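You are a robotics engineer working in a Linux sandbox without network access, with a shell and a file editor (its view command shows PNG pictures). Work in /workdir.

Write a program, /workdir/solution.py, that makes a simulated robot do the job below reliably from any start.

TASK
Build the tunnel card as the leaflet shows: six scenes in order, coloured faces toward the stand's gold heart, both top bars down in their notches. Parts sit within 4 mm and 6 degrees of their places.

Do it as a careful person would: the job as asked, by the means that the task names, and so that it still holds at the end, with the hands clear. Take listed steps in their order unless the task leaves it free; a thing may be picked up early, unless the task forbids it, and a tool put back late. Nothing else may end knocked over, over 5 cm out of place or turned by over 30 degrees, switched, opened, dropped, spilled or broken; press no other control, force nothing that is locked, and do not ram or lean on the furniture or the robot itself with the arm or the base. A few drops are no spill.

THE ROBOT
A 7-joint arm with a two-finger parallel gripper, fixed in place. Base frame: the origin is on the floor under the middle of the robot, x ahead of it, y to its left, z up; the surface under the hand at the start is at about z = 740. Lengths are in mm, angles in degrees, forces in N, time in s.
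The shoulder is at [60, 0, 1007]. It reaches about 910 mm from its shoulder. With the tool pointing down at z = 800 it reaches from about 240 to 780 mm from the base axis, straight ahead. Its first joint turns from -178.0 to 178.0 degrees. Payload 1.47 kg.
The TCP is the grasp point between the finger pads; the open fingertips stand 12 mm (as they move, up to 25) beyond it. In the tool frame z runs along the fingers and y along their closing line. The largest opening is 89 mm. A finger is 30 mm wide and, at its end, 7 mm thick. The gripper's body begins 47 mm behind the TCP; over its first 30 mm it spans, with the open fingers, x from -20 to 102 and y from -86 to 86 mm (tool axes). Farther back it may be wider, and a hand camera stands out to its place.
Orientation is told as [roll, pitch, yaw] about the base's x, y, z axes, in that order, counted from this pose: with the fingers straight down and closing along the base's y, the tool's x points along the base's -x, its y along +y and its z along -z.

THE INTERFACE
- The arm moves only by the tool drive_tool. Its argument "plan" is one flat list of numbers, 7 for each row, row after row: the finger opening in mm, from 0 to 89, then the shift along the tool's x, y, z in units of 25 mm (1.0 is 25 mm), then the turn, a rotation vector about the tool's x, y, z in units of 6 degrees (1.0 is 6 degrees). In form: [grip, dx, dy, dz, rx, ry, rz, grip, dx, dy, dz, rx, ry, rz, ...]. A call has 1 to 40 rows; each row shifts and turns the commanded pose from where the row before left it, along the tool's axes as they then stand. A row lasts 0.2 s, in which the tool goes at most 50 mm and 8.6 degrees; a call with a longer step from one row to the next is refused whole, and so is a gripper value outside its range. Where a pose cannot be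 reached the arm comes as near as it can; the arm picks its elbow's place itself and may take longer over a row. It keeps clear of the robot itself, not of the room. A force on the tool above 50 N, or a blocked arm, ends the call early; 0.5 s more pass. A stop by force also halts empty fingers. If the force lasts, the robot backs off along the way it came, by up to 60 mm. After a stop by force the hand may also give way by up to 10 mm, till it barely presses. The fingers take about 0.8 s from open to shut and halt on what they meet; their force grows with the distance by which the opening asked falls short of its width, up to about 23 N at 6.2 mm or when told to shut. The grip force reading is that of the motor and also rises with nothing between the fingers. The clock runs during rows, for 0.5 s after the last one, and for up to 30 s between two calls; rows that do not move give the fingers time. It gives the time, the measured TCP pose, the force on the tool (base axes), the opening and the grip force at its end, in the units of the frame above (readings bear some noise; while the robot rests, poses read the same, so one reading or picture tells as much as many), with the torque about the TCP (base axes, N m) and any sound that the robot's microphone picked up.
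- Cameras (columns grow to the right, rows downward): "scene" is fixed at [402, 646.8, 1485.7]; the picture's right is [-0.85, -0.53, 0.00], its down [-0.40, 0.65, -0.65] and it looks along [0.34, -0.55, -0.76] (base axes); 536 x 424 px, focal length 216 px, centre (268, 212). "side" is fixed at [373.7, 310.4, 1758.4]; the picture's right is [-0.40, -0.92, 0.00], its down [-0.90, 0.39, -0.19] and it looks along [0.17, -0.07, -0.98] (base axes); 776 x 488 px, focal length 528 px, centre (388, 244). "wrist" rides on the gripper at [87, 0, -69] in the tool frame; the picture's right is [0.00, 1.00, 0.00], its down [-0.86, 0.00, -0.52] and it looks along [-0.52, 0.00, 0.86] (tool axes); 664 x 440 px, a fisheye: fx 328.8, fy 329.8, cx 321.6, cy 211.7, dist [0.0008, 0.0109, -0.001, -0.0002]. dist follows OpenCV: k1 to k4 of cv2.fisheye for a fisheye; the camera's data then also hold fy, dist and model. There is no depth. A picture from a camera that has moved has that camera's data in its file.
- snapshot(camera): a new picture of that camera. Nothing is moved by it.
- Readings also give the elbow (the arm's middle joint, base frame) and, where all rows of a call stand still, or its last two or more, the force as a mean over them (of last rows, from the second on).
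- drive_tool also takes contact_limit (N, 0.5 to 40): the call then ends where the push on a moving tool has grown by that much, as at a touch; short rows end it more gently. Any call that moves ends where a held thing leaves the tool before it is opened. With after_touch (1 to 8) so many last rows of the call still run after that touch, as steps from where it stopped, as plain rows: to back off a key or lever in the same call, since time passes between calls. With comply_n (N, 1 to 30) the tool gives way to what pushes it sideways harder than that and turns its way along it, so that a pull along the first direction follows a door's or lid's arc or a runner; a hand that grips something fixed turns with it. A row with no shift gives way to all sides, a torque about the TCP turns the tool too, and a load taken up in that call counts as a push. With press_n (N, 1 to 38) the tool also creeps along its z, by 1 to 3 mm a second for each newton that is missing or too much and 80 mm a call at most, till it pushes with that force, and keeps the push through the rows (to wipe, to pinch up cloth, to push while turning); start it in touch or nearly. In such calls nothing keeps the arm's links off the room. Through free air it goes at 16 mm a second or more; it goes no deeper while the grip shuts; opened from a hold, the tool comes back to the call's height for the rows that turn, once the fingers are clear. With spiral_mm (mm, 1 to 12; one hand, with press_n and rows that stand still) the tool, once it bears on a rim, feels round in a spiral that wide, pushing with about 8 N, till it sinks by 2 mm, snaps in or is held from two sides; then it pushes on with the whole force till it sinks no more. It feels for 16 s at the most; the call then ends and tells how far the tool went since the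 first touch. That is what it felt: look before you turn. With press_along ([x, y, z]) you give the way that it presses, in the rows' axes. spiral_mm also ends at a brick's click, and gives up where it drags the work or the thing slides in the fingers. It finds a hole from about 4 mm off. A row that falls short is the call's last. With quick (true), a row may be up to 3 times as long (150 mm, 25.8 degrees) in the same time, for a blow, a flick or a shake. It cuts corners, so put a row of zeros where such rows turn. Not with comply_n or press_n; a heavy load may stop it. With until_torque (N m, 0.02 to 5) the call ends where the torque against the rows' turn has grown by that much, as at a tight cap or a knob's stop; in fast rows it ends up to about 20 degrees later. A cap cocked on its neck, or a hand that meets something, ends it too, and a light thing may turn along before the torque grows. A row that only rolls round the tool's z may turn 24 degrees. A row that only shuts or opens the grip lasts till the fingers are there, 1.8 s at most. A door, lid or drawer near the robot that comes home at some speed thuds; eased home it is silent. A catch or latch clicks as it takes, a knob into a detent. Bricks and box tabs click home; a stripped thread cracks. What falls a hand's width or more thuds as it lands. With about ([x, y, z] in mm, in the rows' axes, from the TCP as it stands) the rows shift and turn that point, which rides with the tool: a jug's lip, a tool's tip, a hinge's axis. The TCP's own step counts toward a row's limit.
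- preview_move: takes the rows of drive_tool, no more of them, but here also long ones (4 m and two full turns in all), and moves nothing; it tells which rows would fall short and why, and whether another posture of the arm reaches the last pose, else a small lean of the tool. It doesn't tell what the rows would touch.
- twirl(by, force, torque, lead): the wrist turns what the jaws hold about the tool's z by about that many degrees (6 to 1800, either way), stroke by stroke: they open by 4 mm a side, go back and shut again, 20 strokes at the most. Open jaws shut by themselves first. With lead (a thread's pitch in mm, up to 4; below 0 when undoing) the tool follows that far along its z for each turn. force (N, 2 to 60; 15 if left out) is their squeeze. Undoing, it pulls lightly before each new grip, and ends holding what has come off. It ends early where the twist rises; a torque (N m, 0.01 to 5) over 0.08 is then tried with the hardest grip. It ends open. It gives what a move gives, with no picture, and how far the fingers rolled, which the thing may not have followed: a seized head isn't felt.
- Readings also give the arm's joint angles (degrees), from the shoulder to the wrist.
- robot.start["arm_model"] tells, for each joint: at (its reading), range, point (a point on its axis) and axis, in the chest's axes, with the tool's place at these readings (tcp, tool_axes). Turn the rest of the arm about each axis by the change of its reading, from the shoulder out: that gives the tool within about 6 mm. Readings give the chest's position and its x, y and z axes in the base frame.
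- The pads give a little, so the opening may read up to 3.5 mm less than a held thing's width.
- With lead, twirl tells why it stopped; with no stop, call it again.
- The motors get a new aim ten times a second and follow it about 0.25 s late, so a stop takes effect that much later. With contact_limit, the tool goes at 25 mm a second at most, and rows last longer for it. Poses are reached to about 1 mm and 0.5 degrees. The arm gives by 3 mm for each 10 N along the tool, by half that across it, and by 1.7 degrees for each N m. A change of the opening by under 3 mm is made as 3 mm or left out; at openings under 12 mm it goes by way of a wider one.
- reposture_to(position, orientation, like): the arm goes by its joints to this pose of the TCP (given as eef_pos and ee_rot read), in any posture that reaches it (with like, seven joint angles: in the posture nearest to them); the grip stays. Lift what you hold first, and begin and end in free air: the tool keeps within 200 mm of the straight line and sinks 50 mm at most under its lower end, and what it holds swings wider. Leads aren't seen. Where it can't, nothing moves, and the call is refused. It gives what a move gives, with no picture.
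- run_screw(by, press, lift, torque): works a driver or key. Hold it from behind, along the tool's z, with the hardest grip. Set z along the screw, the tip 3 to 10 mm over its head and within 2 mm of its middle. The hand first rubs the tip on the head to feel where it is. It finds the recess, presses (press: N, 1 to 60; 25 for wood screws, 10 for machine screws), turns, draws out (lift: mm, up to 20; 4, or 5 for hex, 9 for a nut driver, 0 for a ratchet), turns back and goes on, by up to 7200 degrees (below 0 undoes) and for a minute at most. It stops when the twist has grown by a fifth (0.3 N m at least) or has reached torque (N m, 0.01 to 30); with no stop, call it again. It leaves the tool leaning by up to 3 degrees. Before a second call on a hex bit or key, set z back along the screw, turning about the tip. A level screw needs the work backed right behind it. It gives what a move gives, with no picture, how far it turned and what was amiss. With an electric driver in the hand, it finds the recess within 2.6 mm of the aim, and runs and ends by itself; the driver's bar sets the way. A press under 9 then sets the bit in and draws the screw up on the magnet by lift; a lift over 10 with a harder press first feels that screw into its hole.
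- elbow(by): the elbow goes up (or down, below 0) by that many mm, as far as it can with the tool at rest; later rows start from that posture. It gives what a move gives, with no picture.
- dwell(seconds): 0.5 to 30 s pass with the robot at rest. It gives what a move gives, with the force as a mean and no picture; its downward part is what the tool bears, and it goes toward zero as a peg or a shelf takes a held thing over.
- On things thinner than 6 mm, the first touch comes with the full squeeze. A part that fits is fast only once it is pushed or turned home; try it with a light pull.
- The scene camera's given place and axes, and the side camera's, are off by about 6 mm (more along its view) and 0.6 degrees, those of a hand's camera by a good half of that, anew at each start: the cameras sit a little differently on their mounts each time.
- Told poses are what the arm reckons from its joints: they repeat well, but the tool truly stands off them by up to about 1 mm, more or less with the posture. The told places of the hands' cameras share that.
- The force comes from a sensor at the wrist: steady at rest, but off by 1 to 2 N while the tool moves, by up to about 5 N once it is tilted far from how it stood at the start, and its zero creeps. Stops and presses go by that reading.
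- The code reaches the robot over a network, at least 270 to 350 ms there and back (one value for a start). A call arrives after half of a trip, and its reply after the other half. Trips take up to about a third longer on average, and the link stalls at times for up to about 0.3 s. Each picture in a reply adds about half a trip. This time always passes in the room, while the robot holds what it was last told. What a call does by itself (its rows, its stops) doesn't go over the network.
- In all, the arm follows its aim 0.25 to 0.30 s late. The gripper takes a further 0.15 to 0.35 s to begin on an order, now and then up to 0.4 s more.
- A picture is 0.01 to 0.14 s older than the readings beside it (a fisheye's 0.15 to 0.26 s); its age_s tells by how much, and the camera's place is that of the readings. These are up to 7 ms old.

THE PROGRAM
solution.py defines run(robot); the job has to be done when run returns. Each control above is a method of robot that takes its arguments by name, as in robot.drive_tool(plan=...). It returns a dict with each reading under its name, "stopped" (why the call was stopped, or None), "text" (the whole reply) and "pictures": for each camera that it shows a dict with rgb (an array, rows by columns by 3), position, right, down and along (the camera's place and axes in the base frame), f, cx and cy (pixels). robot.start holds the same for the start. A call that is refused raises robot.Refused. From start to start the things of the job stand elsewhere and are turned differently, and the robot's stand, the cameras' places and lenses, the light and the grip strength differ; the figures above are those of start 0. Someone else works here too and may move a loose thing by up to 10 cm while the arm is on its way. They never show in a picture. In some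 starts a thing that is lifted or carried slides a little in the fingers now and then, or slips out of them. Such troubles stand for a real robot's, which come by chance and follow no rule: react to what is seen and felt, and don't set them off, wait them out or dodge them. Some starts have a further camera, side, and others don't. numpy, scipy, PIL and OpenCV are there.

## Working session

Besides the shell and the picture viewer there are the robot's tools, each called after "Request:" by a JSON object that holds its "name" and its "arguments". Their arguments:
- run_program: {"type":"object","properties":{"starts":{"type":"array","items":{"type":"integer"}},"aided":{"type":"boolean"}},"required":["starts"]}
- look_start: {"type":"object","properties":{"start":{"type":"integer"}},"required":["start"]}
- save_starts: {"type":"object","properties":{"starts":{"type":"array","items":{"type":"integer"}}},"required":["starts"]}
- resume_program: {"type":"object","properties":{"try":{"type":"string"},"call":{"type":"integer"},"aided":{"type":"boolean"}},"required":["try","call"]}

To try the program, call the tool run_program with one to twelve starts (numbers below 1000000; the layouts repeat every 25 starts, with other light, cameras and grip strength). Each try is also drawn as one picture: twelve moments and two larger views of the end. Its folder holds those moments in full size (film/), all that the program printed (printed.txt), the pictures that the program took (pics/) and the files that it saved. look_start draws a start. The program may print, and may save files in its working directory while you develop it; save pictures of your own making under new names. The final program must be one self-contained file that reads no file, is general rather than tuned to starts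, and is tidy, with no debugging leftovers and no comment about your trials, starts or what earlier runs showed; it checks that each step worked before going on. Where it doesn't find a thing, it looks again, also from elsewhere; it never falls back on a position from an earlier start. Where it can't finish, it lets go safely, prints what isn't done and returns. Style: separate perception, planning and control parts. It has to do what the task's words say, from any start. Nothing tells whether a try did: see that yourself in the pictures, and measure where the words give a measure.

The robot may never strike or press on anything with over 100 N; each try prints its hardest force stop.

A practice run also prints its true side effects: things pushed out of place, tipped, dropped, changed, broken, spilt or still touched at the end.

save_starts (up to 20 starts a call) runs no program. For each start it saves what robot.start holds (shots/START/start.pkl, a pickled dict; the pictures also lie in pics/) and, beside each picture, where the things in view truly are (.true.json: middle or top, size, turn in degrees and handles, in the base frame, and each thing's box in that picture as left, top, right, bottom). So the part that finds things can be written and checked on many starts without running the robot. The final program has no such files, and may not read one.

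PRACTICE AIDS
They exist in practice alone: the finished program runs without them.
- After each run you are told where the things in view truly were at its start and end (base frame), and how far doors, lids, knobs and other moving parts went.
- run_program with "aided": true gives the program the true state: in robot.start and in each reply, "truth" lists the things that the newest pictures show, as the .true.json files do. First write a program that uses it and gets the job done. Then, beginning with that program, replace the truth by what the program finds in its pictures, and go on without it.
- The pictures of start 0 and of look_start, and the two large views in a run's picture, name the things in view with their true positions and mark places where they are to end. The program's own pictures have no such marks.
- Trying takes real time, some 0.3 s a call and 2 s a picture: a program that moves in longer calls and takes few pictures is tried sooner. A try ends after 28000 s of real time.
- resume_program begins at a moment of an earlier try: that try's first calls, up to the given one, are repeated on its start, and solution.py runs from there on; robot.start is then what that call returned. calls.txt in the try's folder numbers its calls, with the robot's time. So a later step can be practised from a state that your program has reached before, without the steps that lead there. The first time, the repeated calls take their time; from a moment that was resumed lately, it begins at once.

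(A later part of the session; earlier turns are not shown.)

```bash
cd /workdir; ls; ls dev runs | head -100; cat dev/base.py dev/vis.py dev/fit0.py
```

```text
dev
pics
runs
shots
solution.py
start0
summ.py
dev:
base.py
fit0.py
he14.npy
mont.py
slips.py
t1.py
t2.py
vis.py

runs:
002_start1
004_start14
005_start14
006_start14
007_start0
008_start0
008_start1
008_start12
008_start2
008_start4
008_start5
008_start8
008_start9
009_start0
009_start10
009_start11
009_start13
009_start15
009_start16
009_start17
009_start18
009_start19
009_start3
009_start6
009_start7
010_start4
import numpy as np, time, pickle
from scipy.spatial.transform import Rotation as Rot
R0=np.diag([-1.,1,-1])
def rpy(r,p,y): return Rot.from_euler('xyz',[r,p,y],degrees=True).as_matrix()@R0
def Rx(a): return Rot.from_euler('x',a,degrees=True).as_matrix()
def Ry(a): return Rot.from_euler('y',a,degrees=True).as_matrix()
def Rz(a): return Rot.from_euler('z',a,degrees=True).as_matrix()
class A:
    def __init__(s,robot):
        s.r=robot; s.last=robot.start; s.grip=s.last['gripper_width']
    @property
    def p(s): return np.array(s.last['eef_pos'],float)
    @property
    def R(s): return rpy(*s.last['ee_rot'])
    def rows(s,p,R,grip,step=35,turn=7,p0=None,Ra=None):
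        p0=s.p if p0 is None else p0; Ra=s.R if Ra is None else Ra
        rv=Rot.from_matrix(Ra.T@R).as_rotvec(degrees=True)
        n=int(max(1,np.ceil(np.linalg.norm(p-p0)/step),np.ceil(np.linalg.norm(rv)/turn)))
        out=[];Rc=Ra
        for i in range(n):
            out.append([grip,*(Rc.T@(p-p0)/n/25),*(rv/n/6)])
            Rc=Rc@Rot.from_rotvec(rv/n,degrees=True).as_matrix()
        return out
    def go(s,p,R,grip=None,step=35,turn=7,still=0,**k):
        if grip is not None: s.grip=grip
        p=np.array(p,float)
        rows=s.rows(p,R,s.grip,step,turn)+[[s.grip,0,0,0,0,0,0]]*still
        for i in range(0,len(rows),40):
            s.last=s.r.drive_tool(plan=[float(x) for r in rows[i:i+40] for x in r],**k)
        e=s.p-p; er=Rot.from_matrix(s.R@R.T).as_rotvec(degrees=True)
        print('go',p.round(1),'err',e.round(1),er.round(1),'t',s.last['time'],'F',s.last['contact_force'],'w',s.last['gripper_width'],'j',s.last['joint angles'],s.last['stopped'],list(s.last.get('pictures',{})))
        return s.last
import numpy as np, cv2, pickle, json
from scipy.spatial.transform import Rotation as Rot
from scipy.optimize import least_squares
class View:
    def __init__(s,pic):
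        s.rgb=pic['rgb']; s.pos=np.array(pic['position'],float)
        s.R=np.array([pic['right'],pic['down'],pic['along']],float).T
        s.R=Rot.from_matrix(s.R).as_matrix()
        s.f=np.array([pic['f'],pic.get('fy',pic['f'])]); s.c=np.array([pic['cx'],pic['cy']])
        s.dist=pic.get('dist') if pic.get('model')=='fisheye' else None
    def proj(s,P,he=None):
        q=(np.asarray(P,float)-s.pos)@s.R
        if he is not None: q=(q-he[:3])@Rot.from_rotvec(he[3:6],degrees=True).as_matrix()
        if s.dist is None: return q[...,:2]/q[...,2:]*s.f+s.c
        r=np.hypot(q[...,0],q[...,1])+1e-9; t=np.arctan2(r,q[...,2]); t2=t*t; k=s.dist
        td=t*(1+t2*(k[0]+t2*(k[1]+t2*(k[2]+t2*k[3]))))
        return q[...,:2]*(td/r)[...,None]*s.f+s.c
def loadv(f):
    if f.endswith('.pkl'): return View(pickle.load(open(f,'rb'))[0])
    d=json.load(open(f[:-4]+'.json')); d['rgb']=cv2.imread(f)[...,::-1].copy(); return View(d)
def rect(v,o,a,b,ra,rb,s=6,he=None,grid=10,gain=1):
    A=np.arange(ra[0],ra[1],1/s);B=np.arange(rb[0],rb[1],1/s)
    P=np.array(o,float)+A[None,:,None]*np.array(a)+B[:,None,None]*np.array(b)
    uv=v.proj(P,he).astype(np.float32)
    im=cv2.remap(v.rgb[...,::-1],uv[...,0],uv[...,1],cv2.INTER_CUBIC)
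    im=np.clip(255*(im/255.)**(1/gain),0,255).astype(np.uint8)
    if grid:
        for x in range(int(np.ceil(ra[0]/grid))*grid,int(ra[1]),grid):
            X=int(round((x-ra[0])*s)); cv2.line(im,(X,0),(X,8),(0,255,255)); cv2.putText(im,str(x),(X-10,20),0,0.4,(0,255,255))
            for y in range(int(np.ceil(rb[0]/grid))*grid,int(rb[1]),grid):
                cv2.circle(im,(X,int(round((y-rb[0])*s))),1,(0,255,255))
        for y in range(int(np.ceil(rb[0]/grid))*grid,int(rb[1]),grid):
            Y=int(round((y-rb[0])*s)); cv2.putText(im,str(y),(0,Y+4),0,0.4,(0,255,255))
    return im
from vis import *
def box_hit(o,D,boxes):
    hit=np.zeros(len(D),bool)
    for lo,hi in boxes:
        with np.errstate(divide='ignore',invalid='ignore'):
            a=(np.array(lo)-o)/D;b=(np.array(hi)-o)/D
        t0=np.minimum(a,b).max(1);t1=np.maximum(a,b).min(1)
        hit|=(t1>t0)&(t1>0)
    return hit
def box_edges(boxes,step):
    P=[];T=[]
    for lo,hi in boxes:
        for k in range(3):
            i,j=[(1,2),(0,2),(0,1)][k]
            n=int((hi[k]-lo[k]-4)//step)+1
            if n<1: continue
            s=(lo[k]+hi[k])/2+(np.arange(n)-(n-1)/2)*step
            for u in(lo[i],hi[i]):
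                for w in(lo[j],hi[j]):
                    p=np.zeros((n,3));p[:,k]=s;p[:,i]=u;p[:,j]=w;P.append(p);T.append(np.tile(np.eye(3)[k],(n,1)))
    return np.vstack(P),np.vstack(T)
STAND=[((-74,-84,0),(74,84,22)),((-74,65,22),(74,84,52)),((-74,-84,22),(74,-65,52))]
def outline(boxes,cam,step=4):
    P,T=box_edges(boxes,step)
    D=P-cam; N=np.cross(T,D);N/=np.linalg.norm(N,axis=1,keepdims=True)
    a=box_hit(cam,D+0.3*N,boxes);b=box_hit(cam,D-0.3*N,boxes)
    N[a]*=-1; k=a!=b
    k&=~box_hit(cam,D+2.5*N,boxes)
    return P[k],T[k],N[k]
def tealness(rgb):
    f=rgb.astype(np.float32)+6
    return np.log(f[...,1])+np.log(f[...,2])-2*np.log(f[...,0])
def measure(v,P,T,N,he,reach):
    uv=v.proj(P,he);t=v.proj(P+T*.5,he)-uv;t/=np.linalg.norm(t,axis=1,keepdims=True)
    n=np.c_[-t[:,1],t[:,0]];n*=np.sign(((v.proj(P+N*.5,he)-uv)*n).sum(1))[:,None]
    s=np.arange(-reach-4,reach+4.1,.5)
    G=uv[:,None,None]+s[None,:,None,None]*n[:,None,None]+np.array([-2,-1,0,1,2.])[None,None,:,None]*t[:,None,None]
    G=G.reshape(len(P),-1,2).astype(np.float32)
    C=cv2.remap(v.rgb.astype(np.float32),G[...,0],G[...,1],cv2.INTER_LINEAR).reshape(len(P),len(s),5,3).mean(2)
    tl=tealness(C); sc=tl[:,12:-4]-tl[:,4:-12]
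    k=sc.argmax(1)+8; i=np.arange(len(P))
    ci=C[i,k-6];co=C[i,k+6];d=co-ci
    w=C[i[:,None],k[:,None]+np.arange(-6,7)]
    fr=((w-ci[:,None])*d[:,None]).sum(2)/((d*d).sum(1)[:,None]+1e-6)
    off=s[k]+3-np.trapezoid(fr,dx=.5,axis=1)
    ok=(tl[i,k+7]>0.6)&(tl[i,k-7]<-.1)&(uv>8).all(1)&(uv<[656,432]).all(1)
    return ok,uv+off[:,None]*n,n
def Rz(a): return Rot.from_euler('z',a,degrees=True).as_matrix()
def fit(V,x,verbose=True):
    for reach in(14,6,3,3):
        obs=[]
        for v in V:
            R=Rz(x[3]);P,T,N=outline(STAND,(v.pos-x[:3])@R)
            ok,uv,n=measure(v,P@R.T+x[:3],T@R.T,N@R.T,x[4:],reach)
            obs.append((v,P[ok],uv[ok],n[ok]))
        def res(x,split=False):
            r=[((v.proj(P@Rz(x[3]).T+x[:3],x[4:10])-uv)*n).sum(1) for v,P,uv,n in obs]
            if split: return r
            return np.concatenate(r+[x[4:7]/4,x[7:10]/.4])
        x=least_squares(res,x,loss='soft_l1',f_scale=.5).x
    if verbose: print(x.round(2),[(len(r),r.mean().round(2),r.std().round(2)) for r in res(x,True) if len(r)])
    return x
if __name__=='__main__':
    np.set_printoptions(suppress=True,legacy='1.25')
    V=[loadv(f'../runs/005_start14/s{i}.pkl') for i in range(10)]
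    W=[loadv(f'../runs/006_start14/s{i}.pkl') for i in (0,7,8,9,10,11)]
    x0=np.array([532,190,749,0,0,0,0,0,0,0.])
    fit(V,x0);fit(W,x0);x=fit(V+W,x0)
    fit([W[i] for i in(0,1,3)],x0);fit([W[i] for i in(0,1,5)],x0)
    he=x[4:];np.save('he14.npy',he)
    U=[loadv(f'../runs/006_start14/s{i}.pkl') for i in range(7)]
    ims=[rect(U[2],[384,278,749],[0,-1,0],[0,0,-1],(-80,80),(-38,6),9,he,gain=1.2),
      rect(U[3],[461,415,749],[0,-1,0],[0,0,-1],(-80,80),(-112,-75),9,he,gain=1.2),
      rect(U[6],[465,-35,749],[0,-1,0],[0,0,-1],(-80,80),(-112,-75),9,he,gain=1.2),
      rect(V[5],[532,190-65,749],[1,0,0],[0,0,-1],(-80,80),(-58,-15),9,he,gain=2)]
    cv2.imwrite('../pics/a.png',np.vstack(ims))
```

```bash
cd /workdir; cat runs/009_start0/solution.py; cat summ.py; cat dev/mont.py; cat shots/0/pics/*wrist*.true.json | head -c 3000
```

```text
import numpy as np, time, pickle
from scipy.spatial.transform import Rotation as Rot
R0=np.diag([-1.,1,-1])
def rpy(r,p,y): return Rot.from_euler('xyz',[r,p,y],degrees=True).as_matrix()@R0
def Rx(a): return Rot.from_euler('x',a,degrees=True).as_matrix()
def Ry(a): return Rot.from_euler('y',a,degrees=True).as_matrix()
def Rz(a): return Rot.from_euler('z',a,degrees=True).as_matrix()
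class A:
    def __init__(s,robot):
        s.r=robot; s.last=robot.start; s.grip=s.last['gripper_width']
    @property
    def p(s): return np.array(s.last['eef_pos'],float)
    @property
    def R(s): return rpy(*s.last['ee_rot'])
    def rows(s,p,R,grip,step=35,turn=7,p0=None,Ra=None):
        p0=s.p if p0 is None else p0; Ra=s.R if Ra is None else Ra
        rv=Rot.from_matrix(Ra.T@R).as_rotvec(degrees=True)
        n=int(max(1,np.ceil(np.linalg.norm(p-p0)/step),np.ceil(np.linalg.norm(rv)/turn)))
        out=[];Rc=Ra
        for i in range(n):
            out.append([grip,*(Rc.T@(p-p0)/n/25),*(rv/n/6)])
            Rc=Rc@Rot.from_rotvec(rv/n,degrees=True).as_matrix()
        return out
    def go(s,p,R,grip=None,step=35,turn=7,still=0,**k):
        if grip is not None: s.grip=grip
        p=np.array(p,float)
        rows=s.rows(p,R,s.grip,step,turn)+[[s.grip,0,0,0,0,0,0]]*still
        for i in range(0,len(rows),40):
            s.last=s.r.drive_tool(plan=[float(x) for r in rows[i:i+40] for x in r],**k)
        e=s.p-p; er=Rot.from_matrix(s.R@R.T).as_rotvec(degrees=True)
        if s.last['stopped']: print('   stop',s.last['time'],s.p,s.last['stopped'][:60],s.last['contact_force'])
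        return s.last
LOG=open('log.txt','w')
import builtins
def print(*a): builtins.print(*a,file=LOG,flush=True)
def run(robot):
    np.set_printoptions(suppress=True)
    a=A(robot)
    T={}
    def note(r):
        for t in r.get('truth') or []:
            if 'bar' in t['name']: continue
            T[t['name'].split()[0]]=t
    note(robot.start)
    sky=np.array(T['sky']['centre']); c=np.array([sky[0]+23,sky[1]+225,0.]); c0=c.copy()
    def shot(name,what=None,pic=False):
        r=a.last
        if pic:
            r=robot.snapshot(camera='wrist')
            pickle.dump((r['pictures']['wrist'],a.last['eef_pos'],a.last['ee_rot'],r.get('truth')),open(name+'.pkl','wb'))
        note(r)
        ts=[t for t in r['truth'] if what and t['name'].startswith(what)]
        if ts:
            t=min(ts,key=lambda t:np.linalg.norm(t['centre']-a.p))
            print('T',a.last['time'],name,t['centre'],t['yaw'],t['tilt'],'rel',(np.array(t['centre'])-a.p).round(1),'w',a.last['gripper_width'],a.last['gripper_force'])
        return r
    D=rpy(0,0,-90)
    az=np.degrees(np.arctan2(c[1],c[0]-180))
    a.last=robot.reposture_to(position=list(c+[-120,0,1050]),orientation=[0,0,-30],like=[az,0,0,110,0,70,-110])
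    a.grip=0
    a.go(a.p,a.R,still=5); shot('o0',pic=True)
    a.go(c+[0,0,930],D,grip=20); shot('o1','grooved',True)
    for k,name in enumerate(['sky','mountain','forest','cottage','garden','window']):
        p=np.array(T[name]['centre'],float)
        tilt=30 if np.hypot(p[0]-60,p[1])>695 else 0
        R=Rx(tilt)@D; zt=R[:,2]
        a.go([a.p[0],a.p[1],960],a.R)
        a.go([p[0]-30,p[1]-30,950],R,grip=20); shot(name+'_look',name,True)
        p=np.array(T[name]['centre'],float)
        if T[name]['tilt']>5: continue
        x=c0[0]-25+45*round((p[0]-c0[0]+25)/45)
        off=-10 if tilt else 0
        tip=np.array([x,p[1]+off,854-(28 if tilt else 34)]); g=tip-24.7*zt
        a.go(g+[0,0,50],R); a.go(g,R,step=10)
        a.go(g,R,grip=0,still=5); shot(name+'_grip',name)
        a.go(g+[0,0,25],R,step=8); shot(name+'_25',name)
        def lost():
            if a.last['gripper_width']<1:
                a.go(a.p,a.R,still=6); shot(name+'_LOST',name,True); return True
        if lost(): continue
        a.go(g+[0,0,120],R,step=20); shot(name+'_up',name)
        if lost(): continue
        c=np.array(T['grooved']['centre'],float)*[1,1,0]
        h=np.array([c[0]+55-22*k,c[1]+off,0])+[0,0,tip[2]+22]-24.7*zt
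        a.go(h+[0,0,98],R,step=25); shot(name+'_over',name)
        if lost(): continue
        a.go(h+[0,0,40],R,step=20); shot(name+'_pre',name,True)
        if lost(): continue
        a.go(h+[0,0,-1],R,step=4,contact_limit=8); shot(name+'_in',name)
        a.go(a.p,R,grip=13,still=4)
        a.go(a.p+[0,0,60],R,step=12); shot(name+'_out',name)
    for k,s in enumerate((-1,1)):
        a.go([a.p[0],a.p[1],960],a.R)
        g=np.array([c0[0]-145,c0[1]+88*s,781-22+24.7])
        a.go(g+[0,0,160],D,grip=25);a.go(g+[0,0,60],D); shot(f'bar{k}_look','notched',True)
        a.go(g,D,step=10);a.go(g,D,grip=0,still=5); shot(f'bar{k}_grip','notched')
        a.go(g+[0,0,25],D,step=8);a.go(g+[0,0,150],D,step=20); shot(f'bar{k}_up','notched')
        def lost():
            if a.last['gripper_width']<1:
                a.go(a.p,a.R,still=6); shot(f'bar{k}_LOST','notched',True); return True
        if lost(): continue
        R=rpy(0,0,180); h=np.array([c[0],c[1]+45*s,876+13-22+24.7])
        a.go(h+[0,0,45],R,step=25)
        if lost(): continue
        a.go(h+[0,0,27],R,step=10); shot(f'bar{k}_pre','notched',True)
        if lost(): continue
        a.go(h+[0,0,10],R,step=4,contact_limit=8); shot(f'bar{k}_in','notched')
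        a.go(a.p,R,grip=20,still=4)
        a.go(a.p+[0,0,50],R,step=12); shot(f'bar{k}_out','notched',True)
    shot('end','grooved')
    print('END')
import pickle,json,glob,sys
for s in range(25):
    try: d=pickle.load(open(f'shots/{s}/start.pkl','rb'))
    except: continue
    th={}
    for f in glob.glob(f'shots/{s}/pics/*.true.json'):
        for t in json.load(open(f))['things']:
            th[(t['name'],tuple(t.get('centre',t.get('top',[]))))]=t
    print('==',s,d['eef_pos'],d['ee_rot'],d['chest position'],list(d['pictures']), [ (round(p['f']),p['rgb'].shape[:2]) for p in d['pictures'].values()])
    for k in sorted(th):
        t=th[k]; print('   ',k[0][:14],k[1],t['size'],t['yaw'],t['tilt'],t['foot_top_z'], {a:b for a,b in t.items() if a not in('name','centre','size','yaw','tilt','foot_top_z','box')} or '')
import cv2,sys,pickle,numpy as np
def load(f):
    if f.endswith('.pkl'): return pickle.load(open(f,'rb'))[0]['rgb'][...,::-1].copy()
    return cv2.imread(f)
out,cols,sc=sys.argv[1],int(sys.argv[2]),float(sys.argv[3])
ims=[]
for f in sys.argv[4:]:
    im=cv2.resize(load(f),None,fx=sc,fy=sc,interpolation=cv2.INTER_CUBIC if sc>1 else cv2.INTER_AREA)
    cv2.putText(im,f.split('/')[-1],(5,18),0,0.6,(0,255,255),2); ims.append(im)
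h=max(i.shape[0] for i in ims); w=max(i.shape[1] for i in ims)
ims=[cv2.copyMakeBorder(i,0,h-i.shape[0],0,w-i.shape[1],0) for i in ims]
while len(ims)%cols: ims.append(np.zeros_like(ims[0]))
cv2.imwrite(out,np.vstack([np.hstack(ims[i:i+cols]) for i in range(0,len(ims),cols)]))
{"time_s": 0.0, "things": [{"name": "sky scene card", "centre": [609.0, 65.0, 801.0], "size": [144.0, 2.0, 105.0], "yaw": -90.0, "tilt": 2, "foot_top_z": [749.0, 854.0], "box": [419, 238, 546, 301]}, {"name": "mountain scene card", "centre": [563.0, 515.0, 801.0], "size": [144.0, 2.0, 105.0], "yaw": -90.0, "tilt": 2, "foot_top_z": [749.0, 854.0], "box": [639, 212, 701, 253]}, {"name": "forest scene card", "centre": [654.0, 65.0, 801.0], "size": [144.0, 2.0, 105.0], "yaw": -90.0, "tilt": 2, "foot_top_z": [749.0, 854.0], "box": [412, 261, 534, 327]}, {"name": "cottage scene card", "centre": [654.0, 515.0, 801.0], "size": [144.0, 2.0, 105.0], "yaw": -90.0, "tilt": 2, "foot_top_z": [749.0, 854.0], "box": [621, 244, 689, 297]}, {"name": "garden scene card", "centre": [564.0, 65.0, 801.0], "size": [144.0, 2.0, 105.0], "yaw": -90.0, "tilt": 2, "foot_top_z": [749.0, 854.0], "box": [426, 213, 558, 271]}, {"name": "window scene card", "centre": [605.0, 515.0, 802.0], "size": [144.0, 2.0, 105.0], "yaw": -90.0, "tilt": 2, "foot_top_z": [749.0, 854.0], "box": [632, 228, 700, 273]}, {"name": "notched top bar", "centre": [487.0, 378.0, 765.0], "size": [6.0, 136.0, 32.0], "yaw": 0.0, "tilt": 0, "foot_top_z": [749.0, 781.0], "box": [612, 170, 668, 186]}, {"name": "notched top bar", "centre": [487.0, 202.0, 765.0], "size": [6.0, 136.0, 32.0], "yaw": 0.0, "tilt": 0, "foot_top_z": [749.0, 781.0], "box": [530, 161, 612, 182]}]}
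```

View /workdir/start0/pics/000_scene.png

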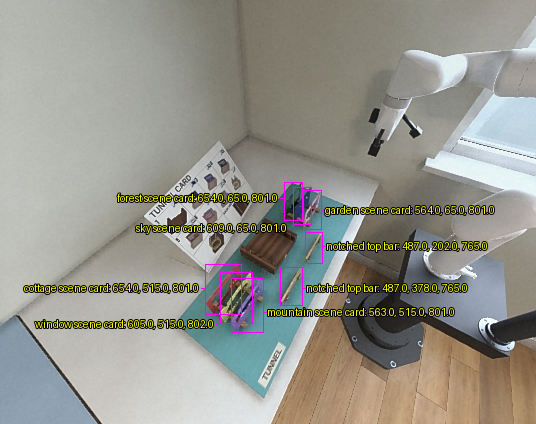

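View /workdir/start0/pics/000_wrist.png

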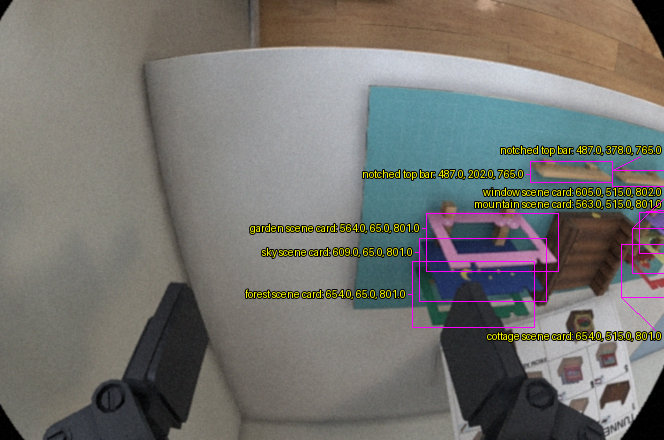

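View /workdir/start0/pics/000_side.png

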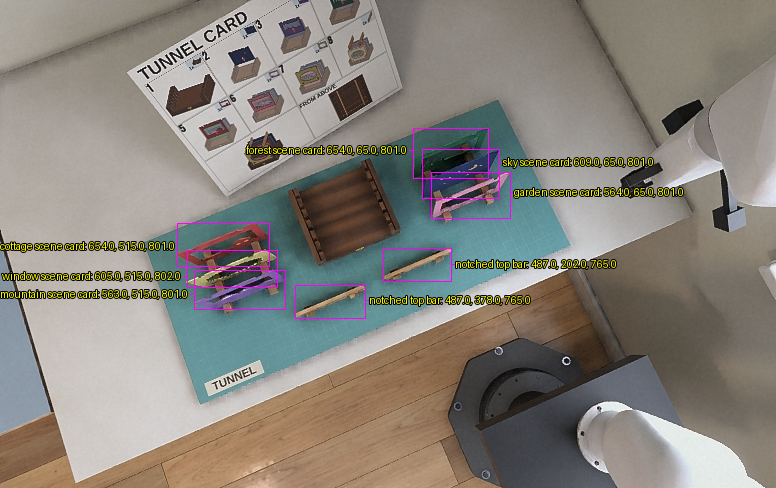

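```bash
cd /workdir; python dev/mont.py pics/a.png 3 0.8 runs/009_start0/{o0,o1,sky_look,sky_pre,mountain_look,mountain_pre,garden_look,window_pre,bar0_look,bar1_pre,bar1_out}.pkl; ls runs/009_start0
```

```text
bar0_look.pkl
bar0_out.pkl
bar0_pre.pkl
bar1_look.pkl
bar1_out.pkl
bar1_pre.pkl
calls.txt
cottage_look.pkl
cottage_pre.pkl
film
film.png
forest_look.pkl
forest_pre.pkl
garden_look.pkl
garden_pre.pkl
log.txt
mountain_look.pkl
mountain_pre.pkl
o0.pkl
o1.pkl
pics
printed.txt
sky_look.pkl
sky_pre.pkl
solution.py
window_look.pkl
window_pre.pkl
```

View /workdir/pics/a.png

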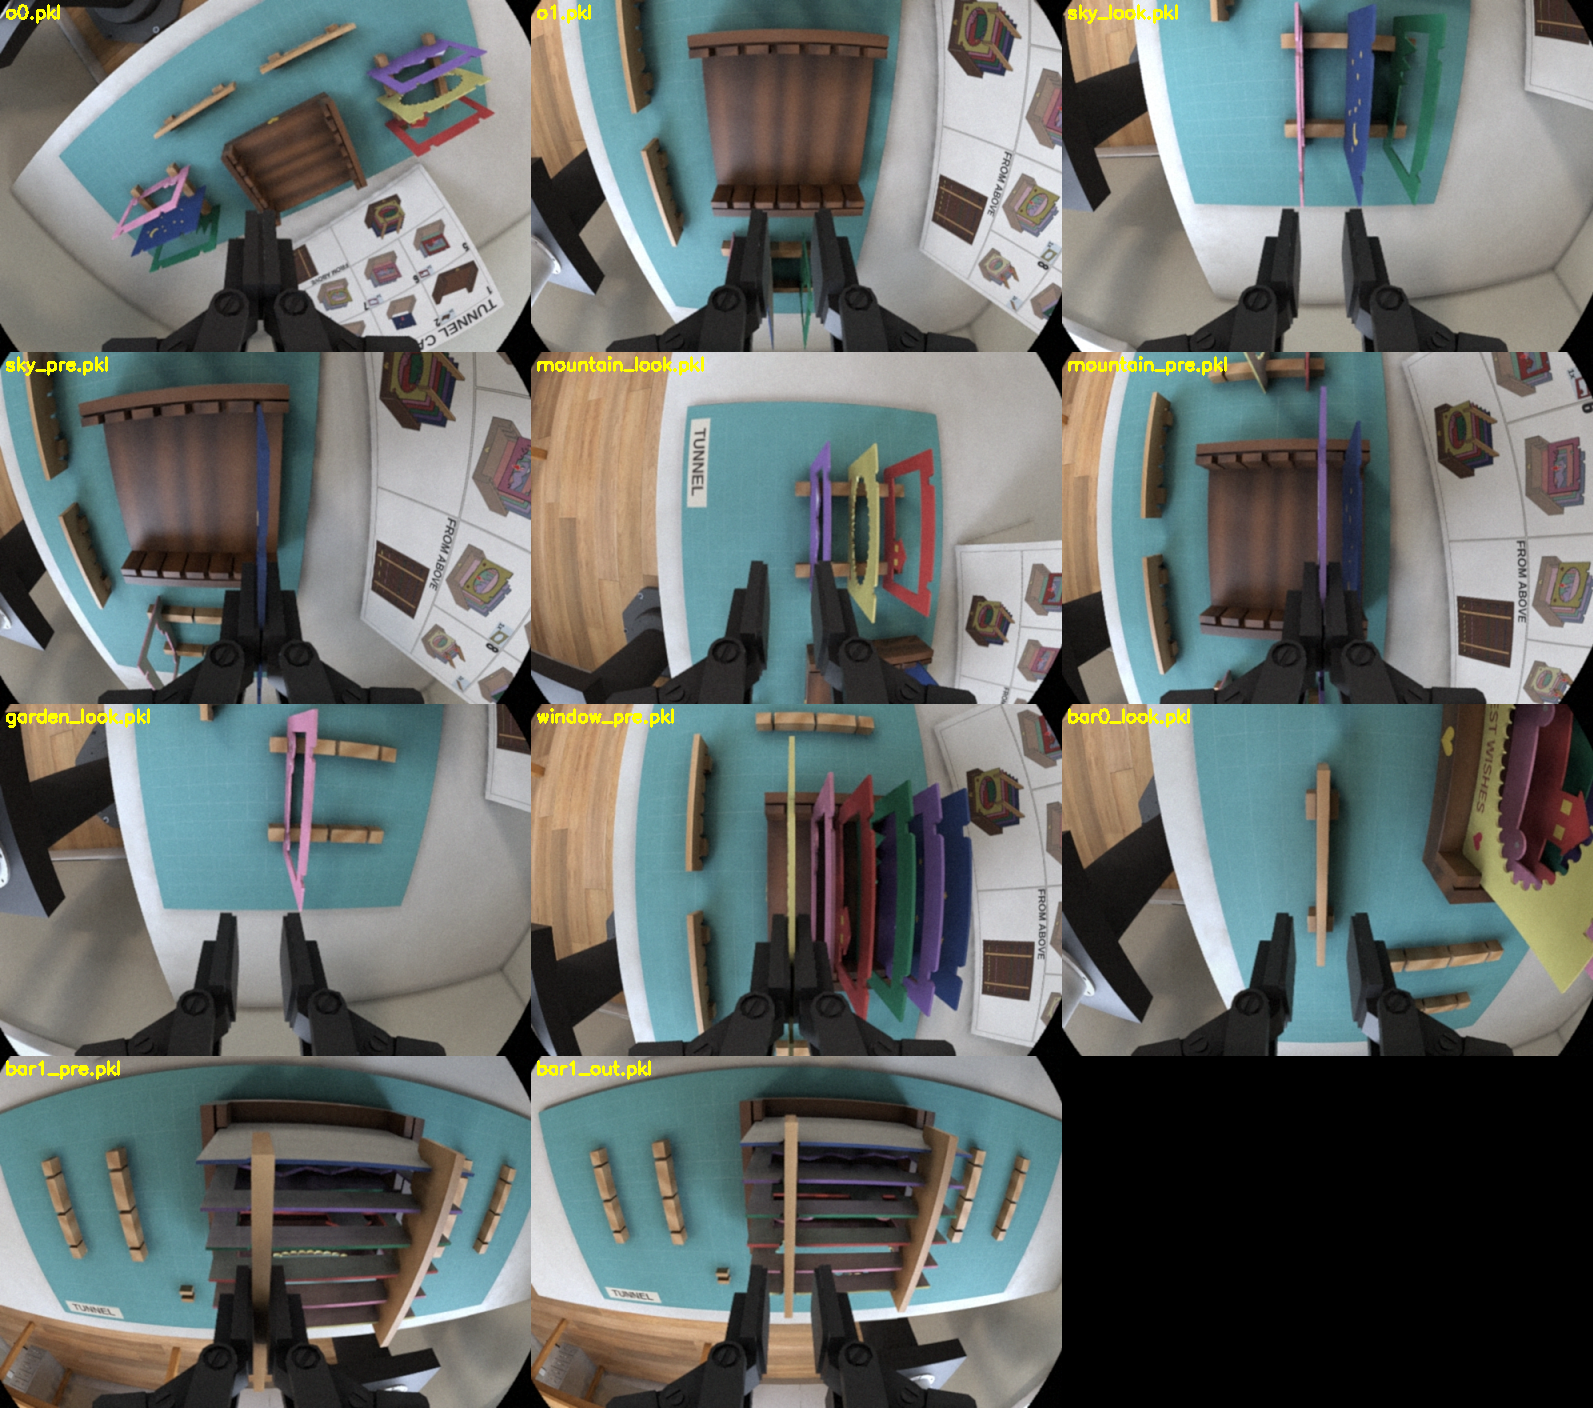

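```bash
cd /workdir; cat dev/slips.py; python dev/slips.py 008; python dev/slips.py 009; cat runs/009_start3/log.txt | head -70
```

```text
import sys,re,glob,numpy as np
for d in sorted(glob.glob(f'runs/{sys.argv[1]}_start*'),key=lambda s:int(s.split('start')[1])):
    out=[];prev=None;force=None
    for l in open(d+'/log.txt'):
        m=re.match(r'T (\S+) (\w+?)_(\w+) \[(.*?)\] (\S+) (\S+) rel \[(.*?)\] w (\S+) (\S+)',l)
        if 'held thing' in l: out.append('LEFT'+l.split(']')[0][7:]+']')
        if not m: continue
        t,n,ph,c,yaw,tilt,rel,w,f=m.groups();rel=np.array(rel.split(),float)
        if ph=='grip': prev=rel; force=force or f
        elif ph in('25','up','over','pre','LOST') :
            if ph=='LOST': out.append(f'{n} LOST [{c}] yaw {yaw} tilt {tilt}')
            elif np.abs(rel-prev).max()>2.6 or int(tilt)>1: out.append(f'{n}_{ph} d={(rel-prev).round()} tilt {tilt} w {w}')
            prev=rel
    print(d[5:],force,'; '.join(out))
009_start0 19.4 
009_start3 24.3 forest_25 d=[  1.   1. -24.] tilt 0 w 2.0; cottage_over d=[0. 0. 1.] tilt 2 w 2.0; cottage_pre d=[-0.  1.  0.] tilt 2 w 2.0; LEFT 120.8 [562.5  64.3 935.2]; garden_up d=[ -1.   2. -91.] tilt 0 w 0.0; garden LOST [562.0, 66.0, 801.0] yaw -90.0 tilt 0
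009_start6 24.5 forest_pre d=[-0. -1. -4.] tilt 1 w 1.5; LEFT 188.6 [552.5 122.1 934.2]; bar0 LOST [530.0, 110.0, 765.0] yaw -21.0 tilt 15
009_start7 23.6 bar0_pre d=[-0. -1. -3.] tilt 0 w 6.0; bar1_up d=[ -14.    1. -145.] tilt 58 w 0.7; LEFT 202.6 [487.8 277.5 934.3]; bar1 LOST [465.0, 281.0, 759.0] yaw 178.0 tilt 117
009_start10 19.5 sky_25 d=[  0.   0. -20.] tilt 0 w 2.0; LEFT 127.2 [561.9 -35.8 964.7]; garden_up d=[  -0.    2. -121.] tilt 0 w 0.0; garden LOST [562.0, -34.0, 801.0] yaw -90.0 tilt 0
009_start11 24.2 forest_up d=[  2.  -0. -25.] tilt 1 w 2.0; forest_over d=[-1. -0. -3.] tilt 0 w 2.0; LEFT 155.2 [495.7 470.  966.7]; window_over d=[  65.   54. -157.] tilt 100 w 0.0; window LOST [561.0, 546.0, 764.0] yaw -89.0 tilt 100
009_start13 24.0 bar1_pre d=[-2.  2.  1.] tilt 21 w 6.0
009_start15 22.2 sky_25 d=[  1.   0. -24.] tilt 0 w 1.9
009_start16 24.1 sky_25 d=[  1.   0. -23.] tilt 0 w 2.1; forest_over d=[ 0. -0. -7.] tilt 0 w 2.1; window_over d=[-1.  0. -3.] tilt 0 w 2.1; bar0_pre d=[ 1. -1. -3.] tilt 0 w 6.0
009_start17 24.6 forest_over d=[-0. -0. -3.] tilt 0 w 1.6; garden_up d=[-0. -0. -3.] tilt 0 w 1.6
009_start18 24.3 sky_over d=[-1.  0. -6.] tilt 1 w 2.0; garden_25 d=[  0.   0. -23.] tilt 0 w 2.0; LEFT 122.9 [561.9  64.7 964.9]; garden_up d=[ -1.   0. -97.] tilt 1 w 0.0; garden LOST [561.0, 65.0, 801.0] yaw -90.0 tilt 1; bar1_pre d=[-0. -0. -3.] tilt 1 w 6.0
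009_start19 24.5 
T 9.8 o1 [632.0, 290.0, 775.0] -90.0 0 rel [  -0.2    0.  -156.5] w 20.0 0.1
T 14.5 sky_look [609.0, 65.0, 801.0] -90.0 2 rel [  30.1   30.4 -148.4] w 20.0 0.0
T 21.3 sky_grip [607.0, 65.0, 801.0] -90.0 0 rel [  0.4   0.1 -43.9] w 2.0 24.3
T 23.0 sky_25 [607.0, 64.0, 826.0] -90.0 1 rel [  0.6  -0.5 -43.1] w 2.0 24.5
T 24.8 sky_up [607.0, 65.0, 921.0] -90.0 0 rel [  0.2   0.1 -44. ] w 2.0 24.5
T 27.8 sky_over [688.0, 290.0, 921.0] -90.0 0 rel [  0.5   0.3 -43.3] w 2.0 24.1
T 29.4 sky_pre [687.0, 291.0, 863.0] -90.0 0 rel [ -0.1   0.9 -43.6] w 2.0 24.2
T 33.0 sky_in [687.0, 290.0, 824.0] -90.0 0 rel [ -0.1   0.1 -43.2] w 2.0 24.2
T 36.7 sky_out [687.0, 290.0, 823.0] -90.0 0 rel [   0.3   -0.2 -103.1] w 12.8 0.1
T 40.4 mountain_look [563.0, 515.0, 801.0] -90.0 2 rel [  30.    30.7 -151.5] w 20.0 0.1
T 46.2 mountain_grip [562.0, 515.0, 802.0] -90.0 1 rel [ -0.4  22.4 -45.7] w 2.0 24.2
T 47.8 mountain_25 [563.0, 515.0, 826.0] -90.0 0 rel [  1.   22.2 -46.6] w 2.0 24.3
T 49.7 mountain_up [562.0, 514.0, 920.0] -90.0 0 rel [ -0.2  22.2 -46.4] w 2.0 23.9
T 52.5 mountain_over [665.0, 291.0, 920.0] -90.0 0 rel [  0.3  23.  -46.7] w 2.0 23.8
T 54.0 mountain_pre [666.0, 291.0, 863.0] -90.0 0 rel [  0.9  23.1 -46.6] w 2.0 24.0
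T 57.5 mountain_in [666.0, 290.0, 823.0] -90.0 1 rel [  0.3  22.8 -46.8] w 2.0 24.5
T 61.2 mountain_out [665.0, 290.0, 823.0] -90.0 0 rel [  -0.2   23.1 -104.7] w 12.8 0.0
T 64.5 forest_look [654.0, 65.0, 801.0] -90.0 2 rel [  29.5   30.  -149.6] w 20.0 0.0
T 70.5 forest_grip [652.0, 65.0, 802.0] -90.0 0 rel [  0.    0.4 -43.9] w 1.5 24.1
T 72.1 forest_25 [653.0, 66.0, 801.0] -90.0 0 rel [  0.7   1.1 -68.2] w 2.0 23.8
T 73.9 forest_up [652.0, 66.0, 897.0] -90.0 0 rel [  0.6   0.2 -68.1] w 2.0 24.0
T 76.6 forest_over [644.0, 290.0, 896.0] -90.0 1 rel [  0.7   0.2 -68. ] w 2.0 24.1
T 78.1 forest_pre [643.0, 291.0, 839.0] -90.0 0 rel [  0.1   0.8 -67.9] w 2.0 24.6
   stop 80.9 [643.8 290.  891.1] stopped in row 8: the force on the tool changed by as much a [-0.4, -0.1, 0.6]
T 80.9 forest_in [644.0, 291.0, 823.0] -90.0 1 rel [  0.2   1.  -68.1] w 2.0 24.3
T 84.6 forest_out [643.0, 291.0, 823.0] -90.0 0 rel [   0.1    1.  -128. ] w 12.8 0.0
T 87.9 cottage_look [654.0, 515.0, 801.0] -90.0 2 rel [  29.    29.9 -149.4] w 20.0 0.1
T 93.7 cottage_grip [652.0, 515.0, 801.0] -90.0 0 rel [ -0.4  22.3 -46.6] w 2.0 24.1
T 95.3 cottage_25 [652.0, 515.0, 826.0] -90.0 0 rel [  0.1  22.3 -46.9] w 2.0 23.6
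T 97.4 cottage_up [652.0, 515.0, 920.0] -90.0 0 rel [  0.2  22.9 -46.6] w 2.0 24.3
T 100.2 cottage_over [620.0, 291.0, 921.0] -90.0 2 rel [  0.4  23.2 -46. ] w 2.0 24.1
T 101.7 cottage_pre [622.0, 291.0, 864.0] -90.0 2 rel [  0.1  24.1 -45.9] w 2.0 23.8
   stop 104.3 [621.6 267.5 896.9] stopped in row 7: the force on the tool changed by as much a [-1.0, 1.2, 1.2]
T 104.3 cottage_in [622.0, 292.0, 851.0] -90.0 3 rel [  0.4  24.5 -45.9] w 2.0 24.8
T 108.0 cottage_out [631.0, 284.0, 838.0] -90.0 18 rel [   9.7   16.4 -119.5] w 12.8 0.0
T 111.5 garden_look [564.0, 65.0, 801.0] -90.0 2 rel [  29.    30.4 -148.1] w 20.0 0.0
T 117.6 garden_grip [562.0, 65.0, 801.0] -90.0 0 rel [ -0.2  -0.4 -43.9] w 1.5 23.6
T 119.2 garden_25 [563.0, 65.0, 827.0] -90.0 0 rel [  0.5  -0.2 -43.1] w 1.5 24.1
   stop 120.8 [562.5  64.3 935.2] stopped in row 4: the held thing left the tool; the commande [-0.1, 0.0, -0.2]
T 120.8 garden_up [562.0, 66.0, 801.0] -90.0 0 rel [  -0.5    1.7 -134.2] w 0.0 22.8
T 123.1 garden_LOST [562.0, 66.0, 801.0] -90.0 0 rel [  -0.6    1.7 -134.1] w 0.0 23.3
T 128.9 window_look [605.0, 515.0, 802.0] -90.0 2 rel [  30.    29.9 -149.1] w 20.0 0.1
T 135.5 window_grip [607.0, 515.0, 802.0] -90.0 0 rel [  0.1  21.8 -45.6] w 2.0 25.1
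T 137.2 window_25 [607.0, 515.0, 827.0] -90.0 0 rel [  0.3  22.5 -45.5] w 2.0 24.2
T 139.0 window_up [607.0, 515.0, 921.0] -90.0 0 rel [  0.8  23.1 -46. ] w 2.0 24.5
T 141.8 window_over [577.0, 278.0, 922.0] -90.0 0 rel [  0.2  22.8 -45.9] w 2.0 24.0
T 143.3 window_pre [577.0, 277.0, 863.0] -90.0 0 rel [  0.6  22.6 -46.4] w 2.0 24.8
T 146.8 window_in [576.0, 277.0, 824.0] -90.0 0 rel [  0.2  22.2 -45.6] w 2.0 24.9
T 150.6 window_out [576.0, 277.0, 823.0] -90.0 0 rel [  -0.1   22.3 -106.6] w 12.8 0.1
T 155.0 bar0_look [487.0, 202.0, 765.0] 0.0 0 rel [  0.4   0.3 -78.4] w 24.8 0.1
T 159.7 bar0_grip [487.0, 202.0, 765.0] 0.0 0 rel [ -0.2   0.2 -18.4] w 6.0 27.4
T 163.7 bar0_up [488.0, 203.0, 916.0] 0.0 0 rel [  0.6   0.8 -17.9] w 6.0 27.8
T 168.5 bar0_pre [632.0, 232.0, 900.0] -90.0 0 rel [  1.   -0.3 -18.3] w 6.0 28.1
T 170.8 bar0_in [632.0, 232.0, 886.0] -90.0 0 rel [  0.7   0.3 -18.1] w 6.0 27.5
T 174.6 bar0_out [631.0, 231.0, 883.0] -89.0 6 rel [ -0.6  -0.4 -68.6] w 20.0 0.0
T 181.0 bar1_look [487.0, 378.0, 765.0] 0.0 0 rel [ -0.2  -0.4 -79.2] w 24.8 0.0
T 185.8 bar1_grip [487.0, 378.0, 765.0] 0.0 0 rel [  0.   -0.6 -18.6] w 6.0 28.2
T 189.7 bar1_up [487.0, 377.0, 915.0] 0.0 0 rel [  0.5  -0.3 -19.3] w 6.0 27.1
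T 194.5 bar1_pre [633.0, 322.0, 904.0] -90.0 1 rel [  0.   -0.1 -21.7] w 6.0 28.0
   stop 196.7 [632.5 322.1 923.4] stopped in row 4: the force on the tool changed by as much a [0.7, -0.8, 0.5]
T 196.7 bar1_in [632.0, 322.0, 903.0] -90.0 4 rel [ -0.5  -0.1 -20.4] w 6.0 27.1
T 200.4 bar1_out [634.0, 319.0, 896.0] -92.0 11 rel [  3.   -3.2 -77.4] w 20.0 0.0
T 200.4 end [631.0, 277.0, 775.0] -90.0 0 rel [   0.   -45.2 -198.4] w 20.0 0.0
ENDTraceback (most recent call last):
  File "/workdir/dev/slips.py", line 4, in <module>
    for l in open(d+'/log.txt'):
             ~~~~^^^^^^^^^^^^^^
FileNotFoundError: [Errno 2] No such file or directory: 'runs/008_start0/log.txt'
```

```bash
cd /workdir; ls runs/00[89]*/*LOST.pkl; python dev/mont.py pics/a.png 3 0.75 runs/00[89]*/*LOST.pkl
```

```text
runs/008_start0/cottage_LOST.pkl
runs/009_start10/garden_LOST.pkl
runs/009_start11/window_LOST.pkl
runs/009_start18/garden_LOST.pkl
runs/009_start3/garden_LOST.pkl
runs/009_start6/bar0_LOST.pkl
runs/009_start7/bar1_LOST.pkl
```

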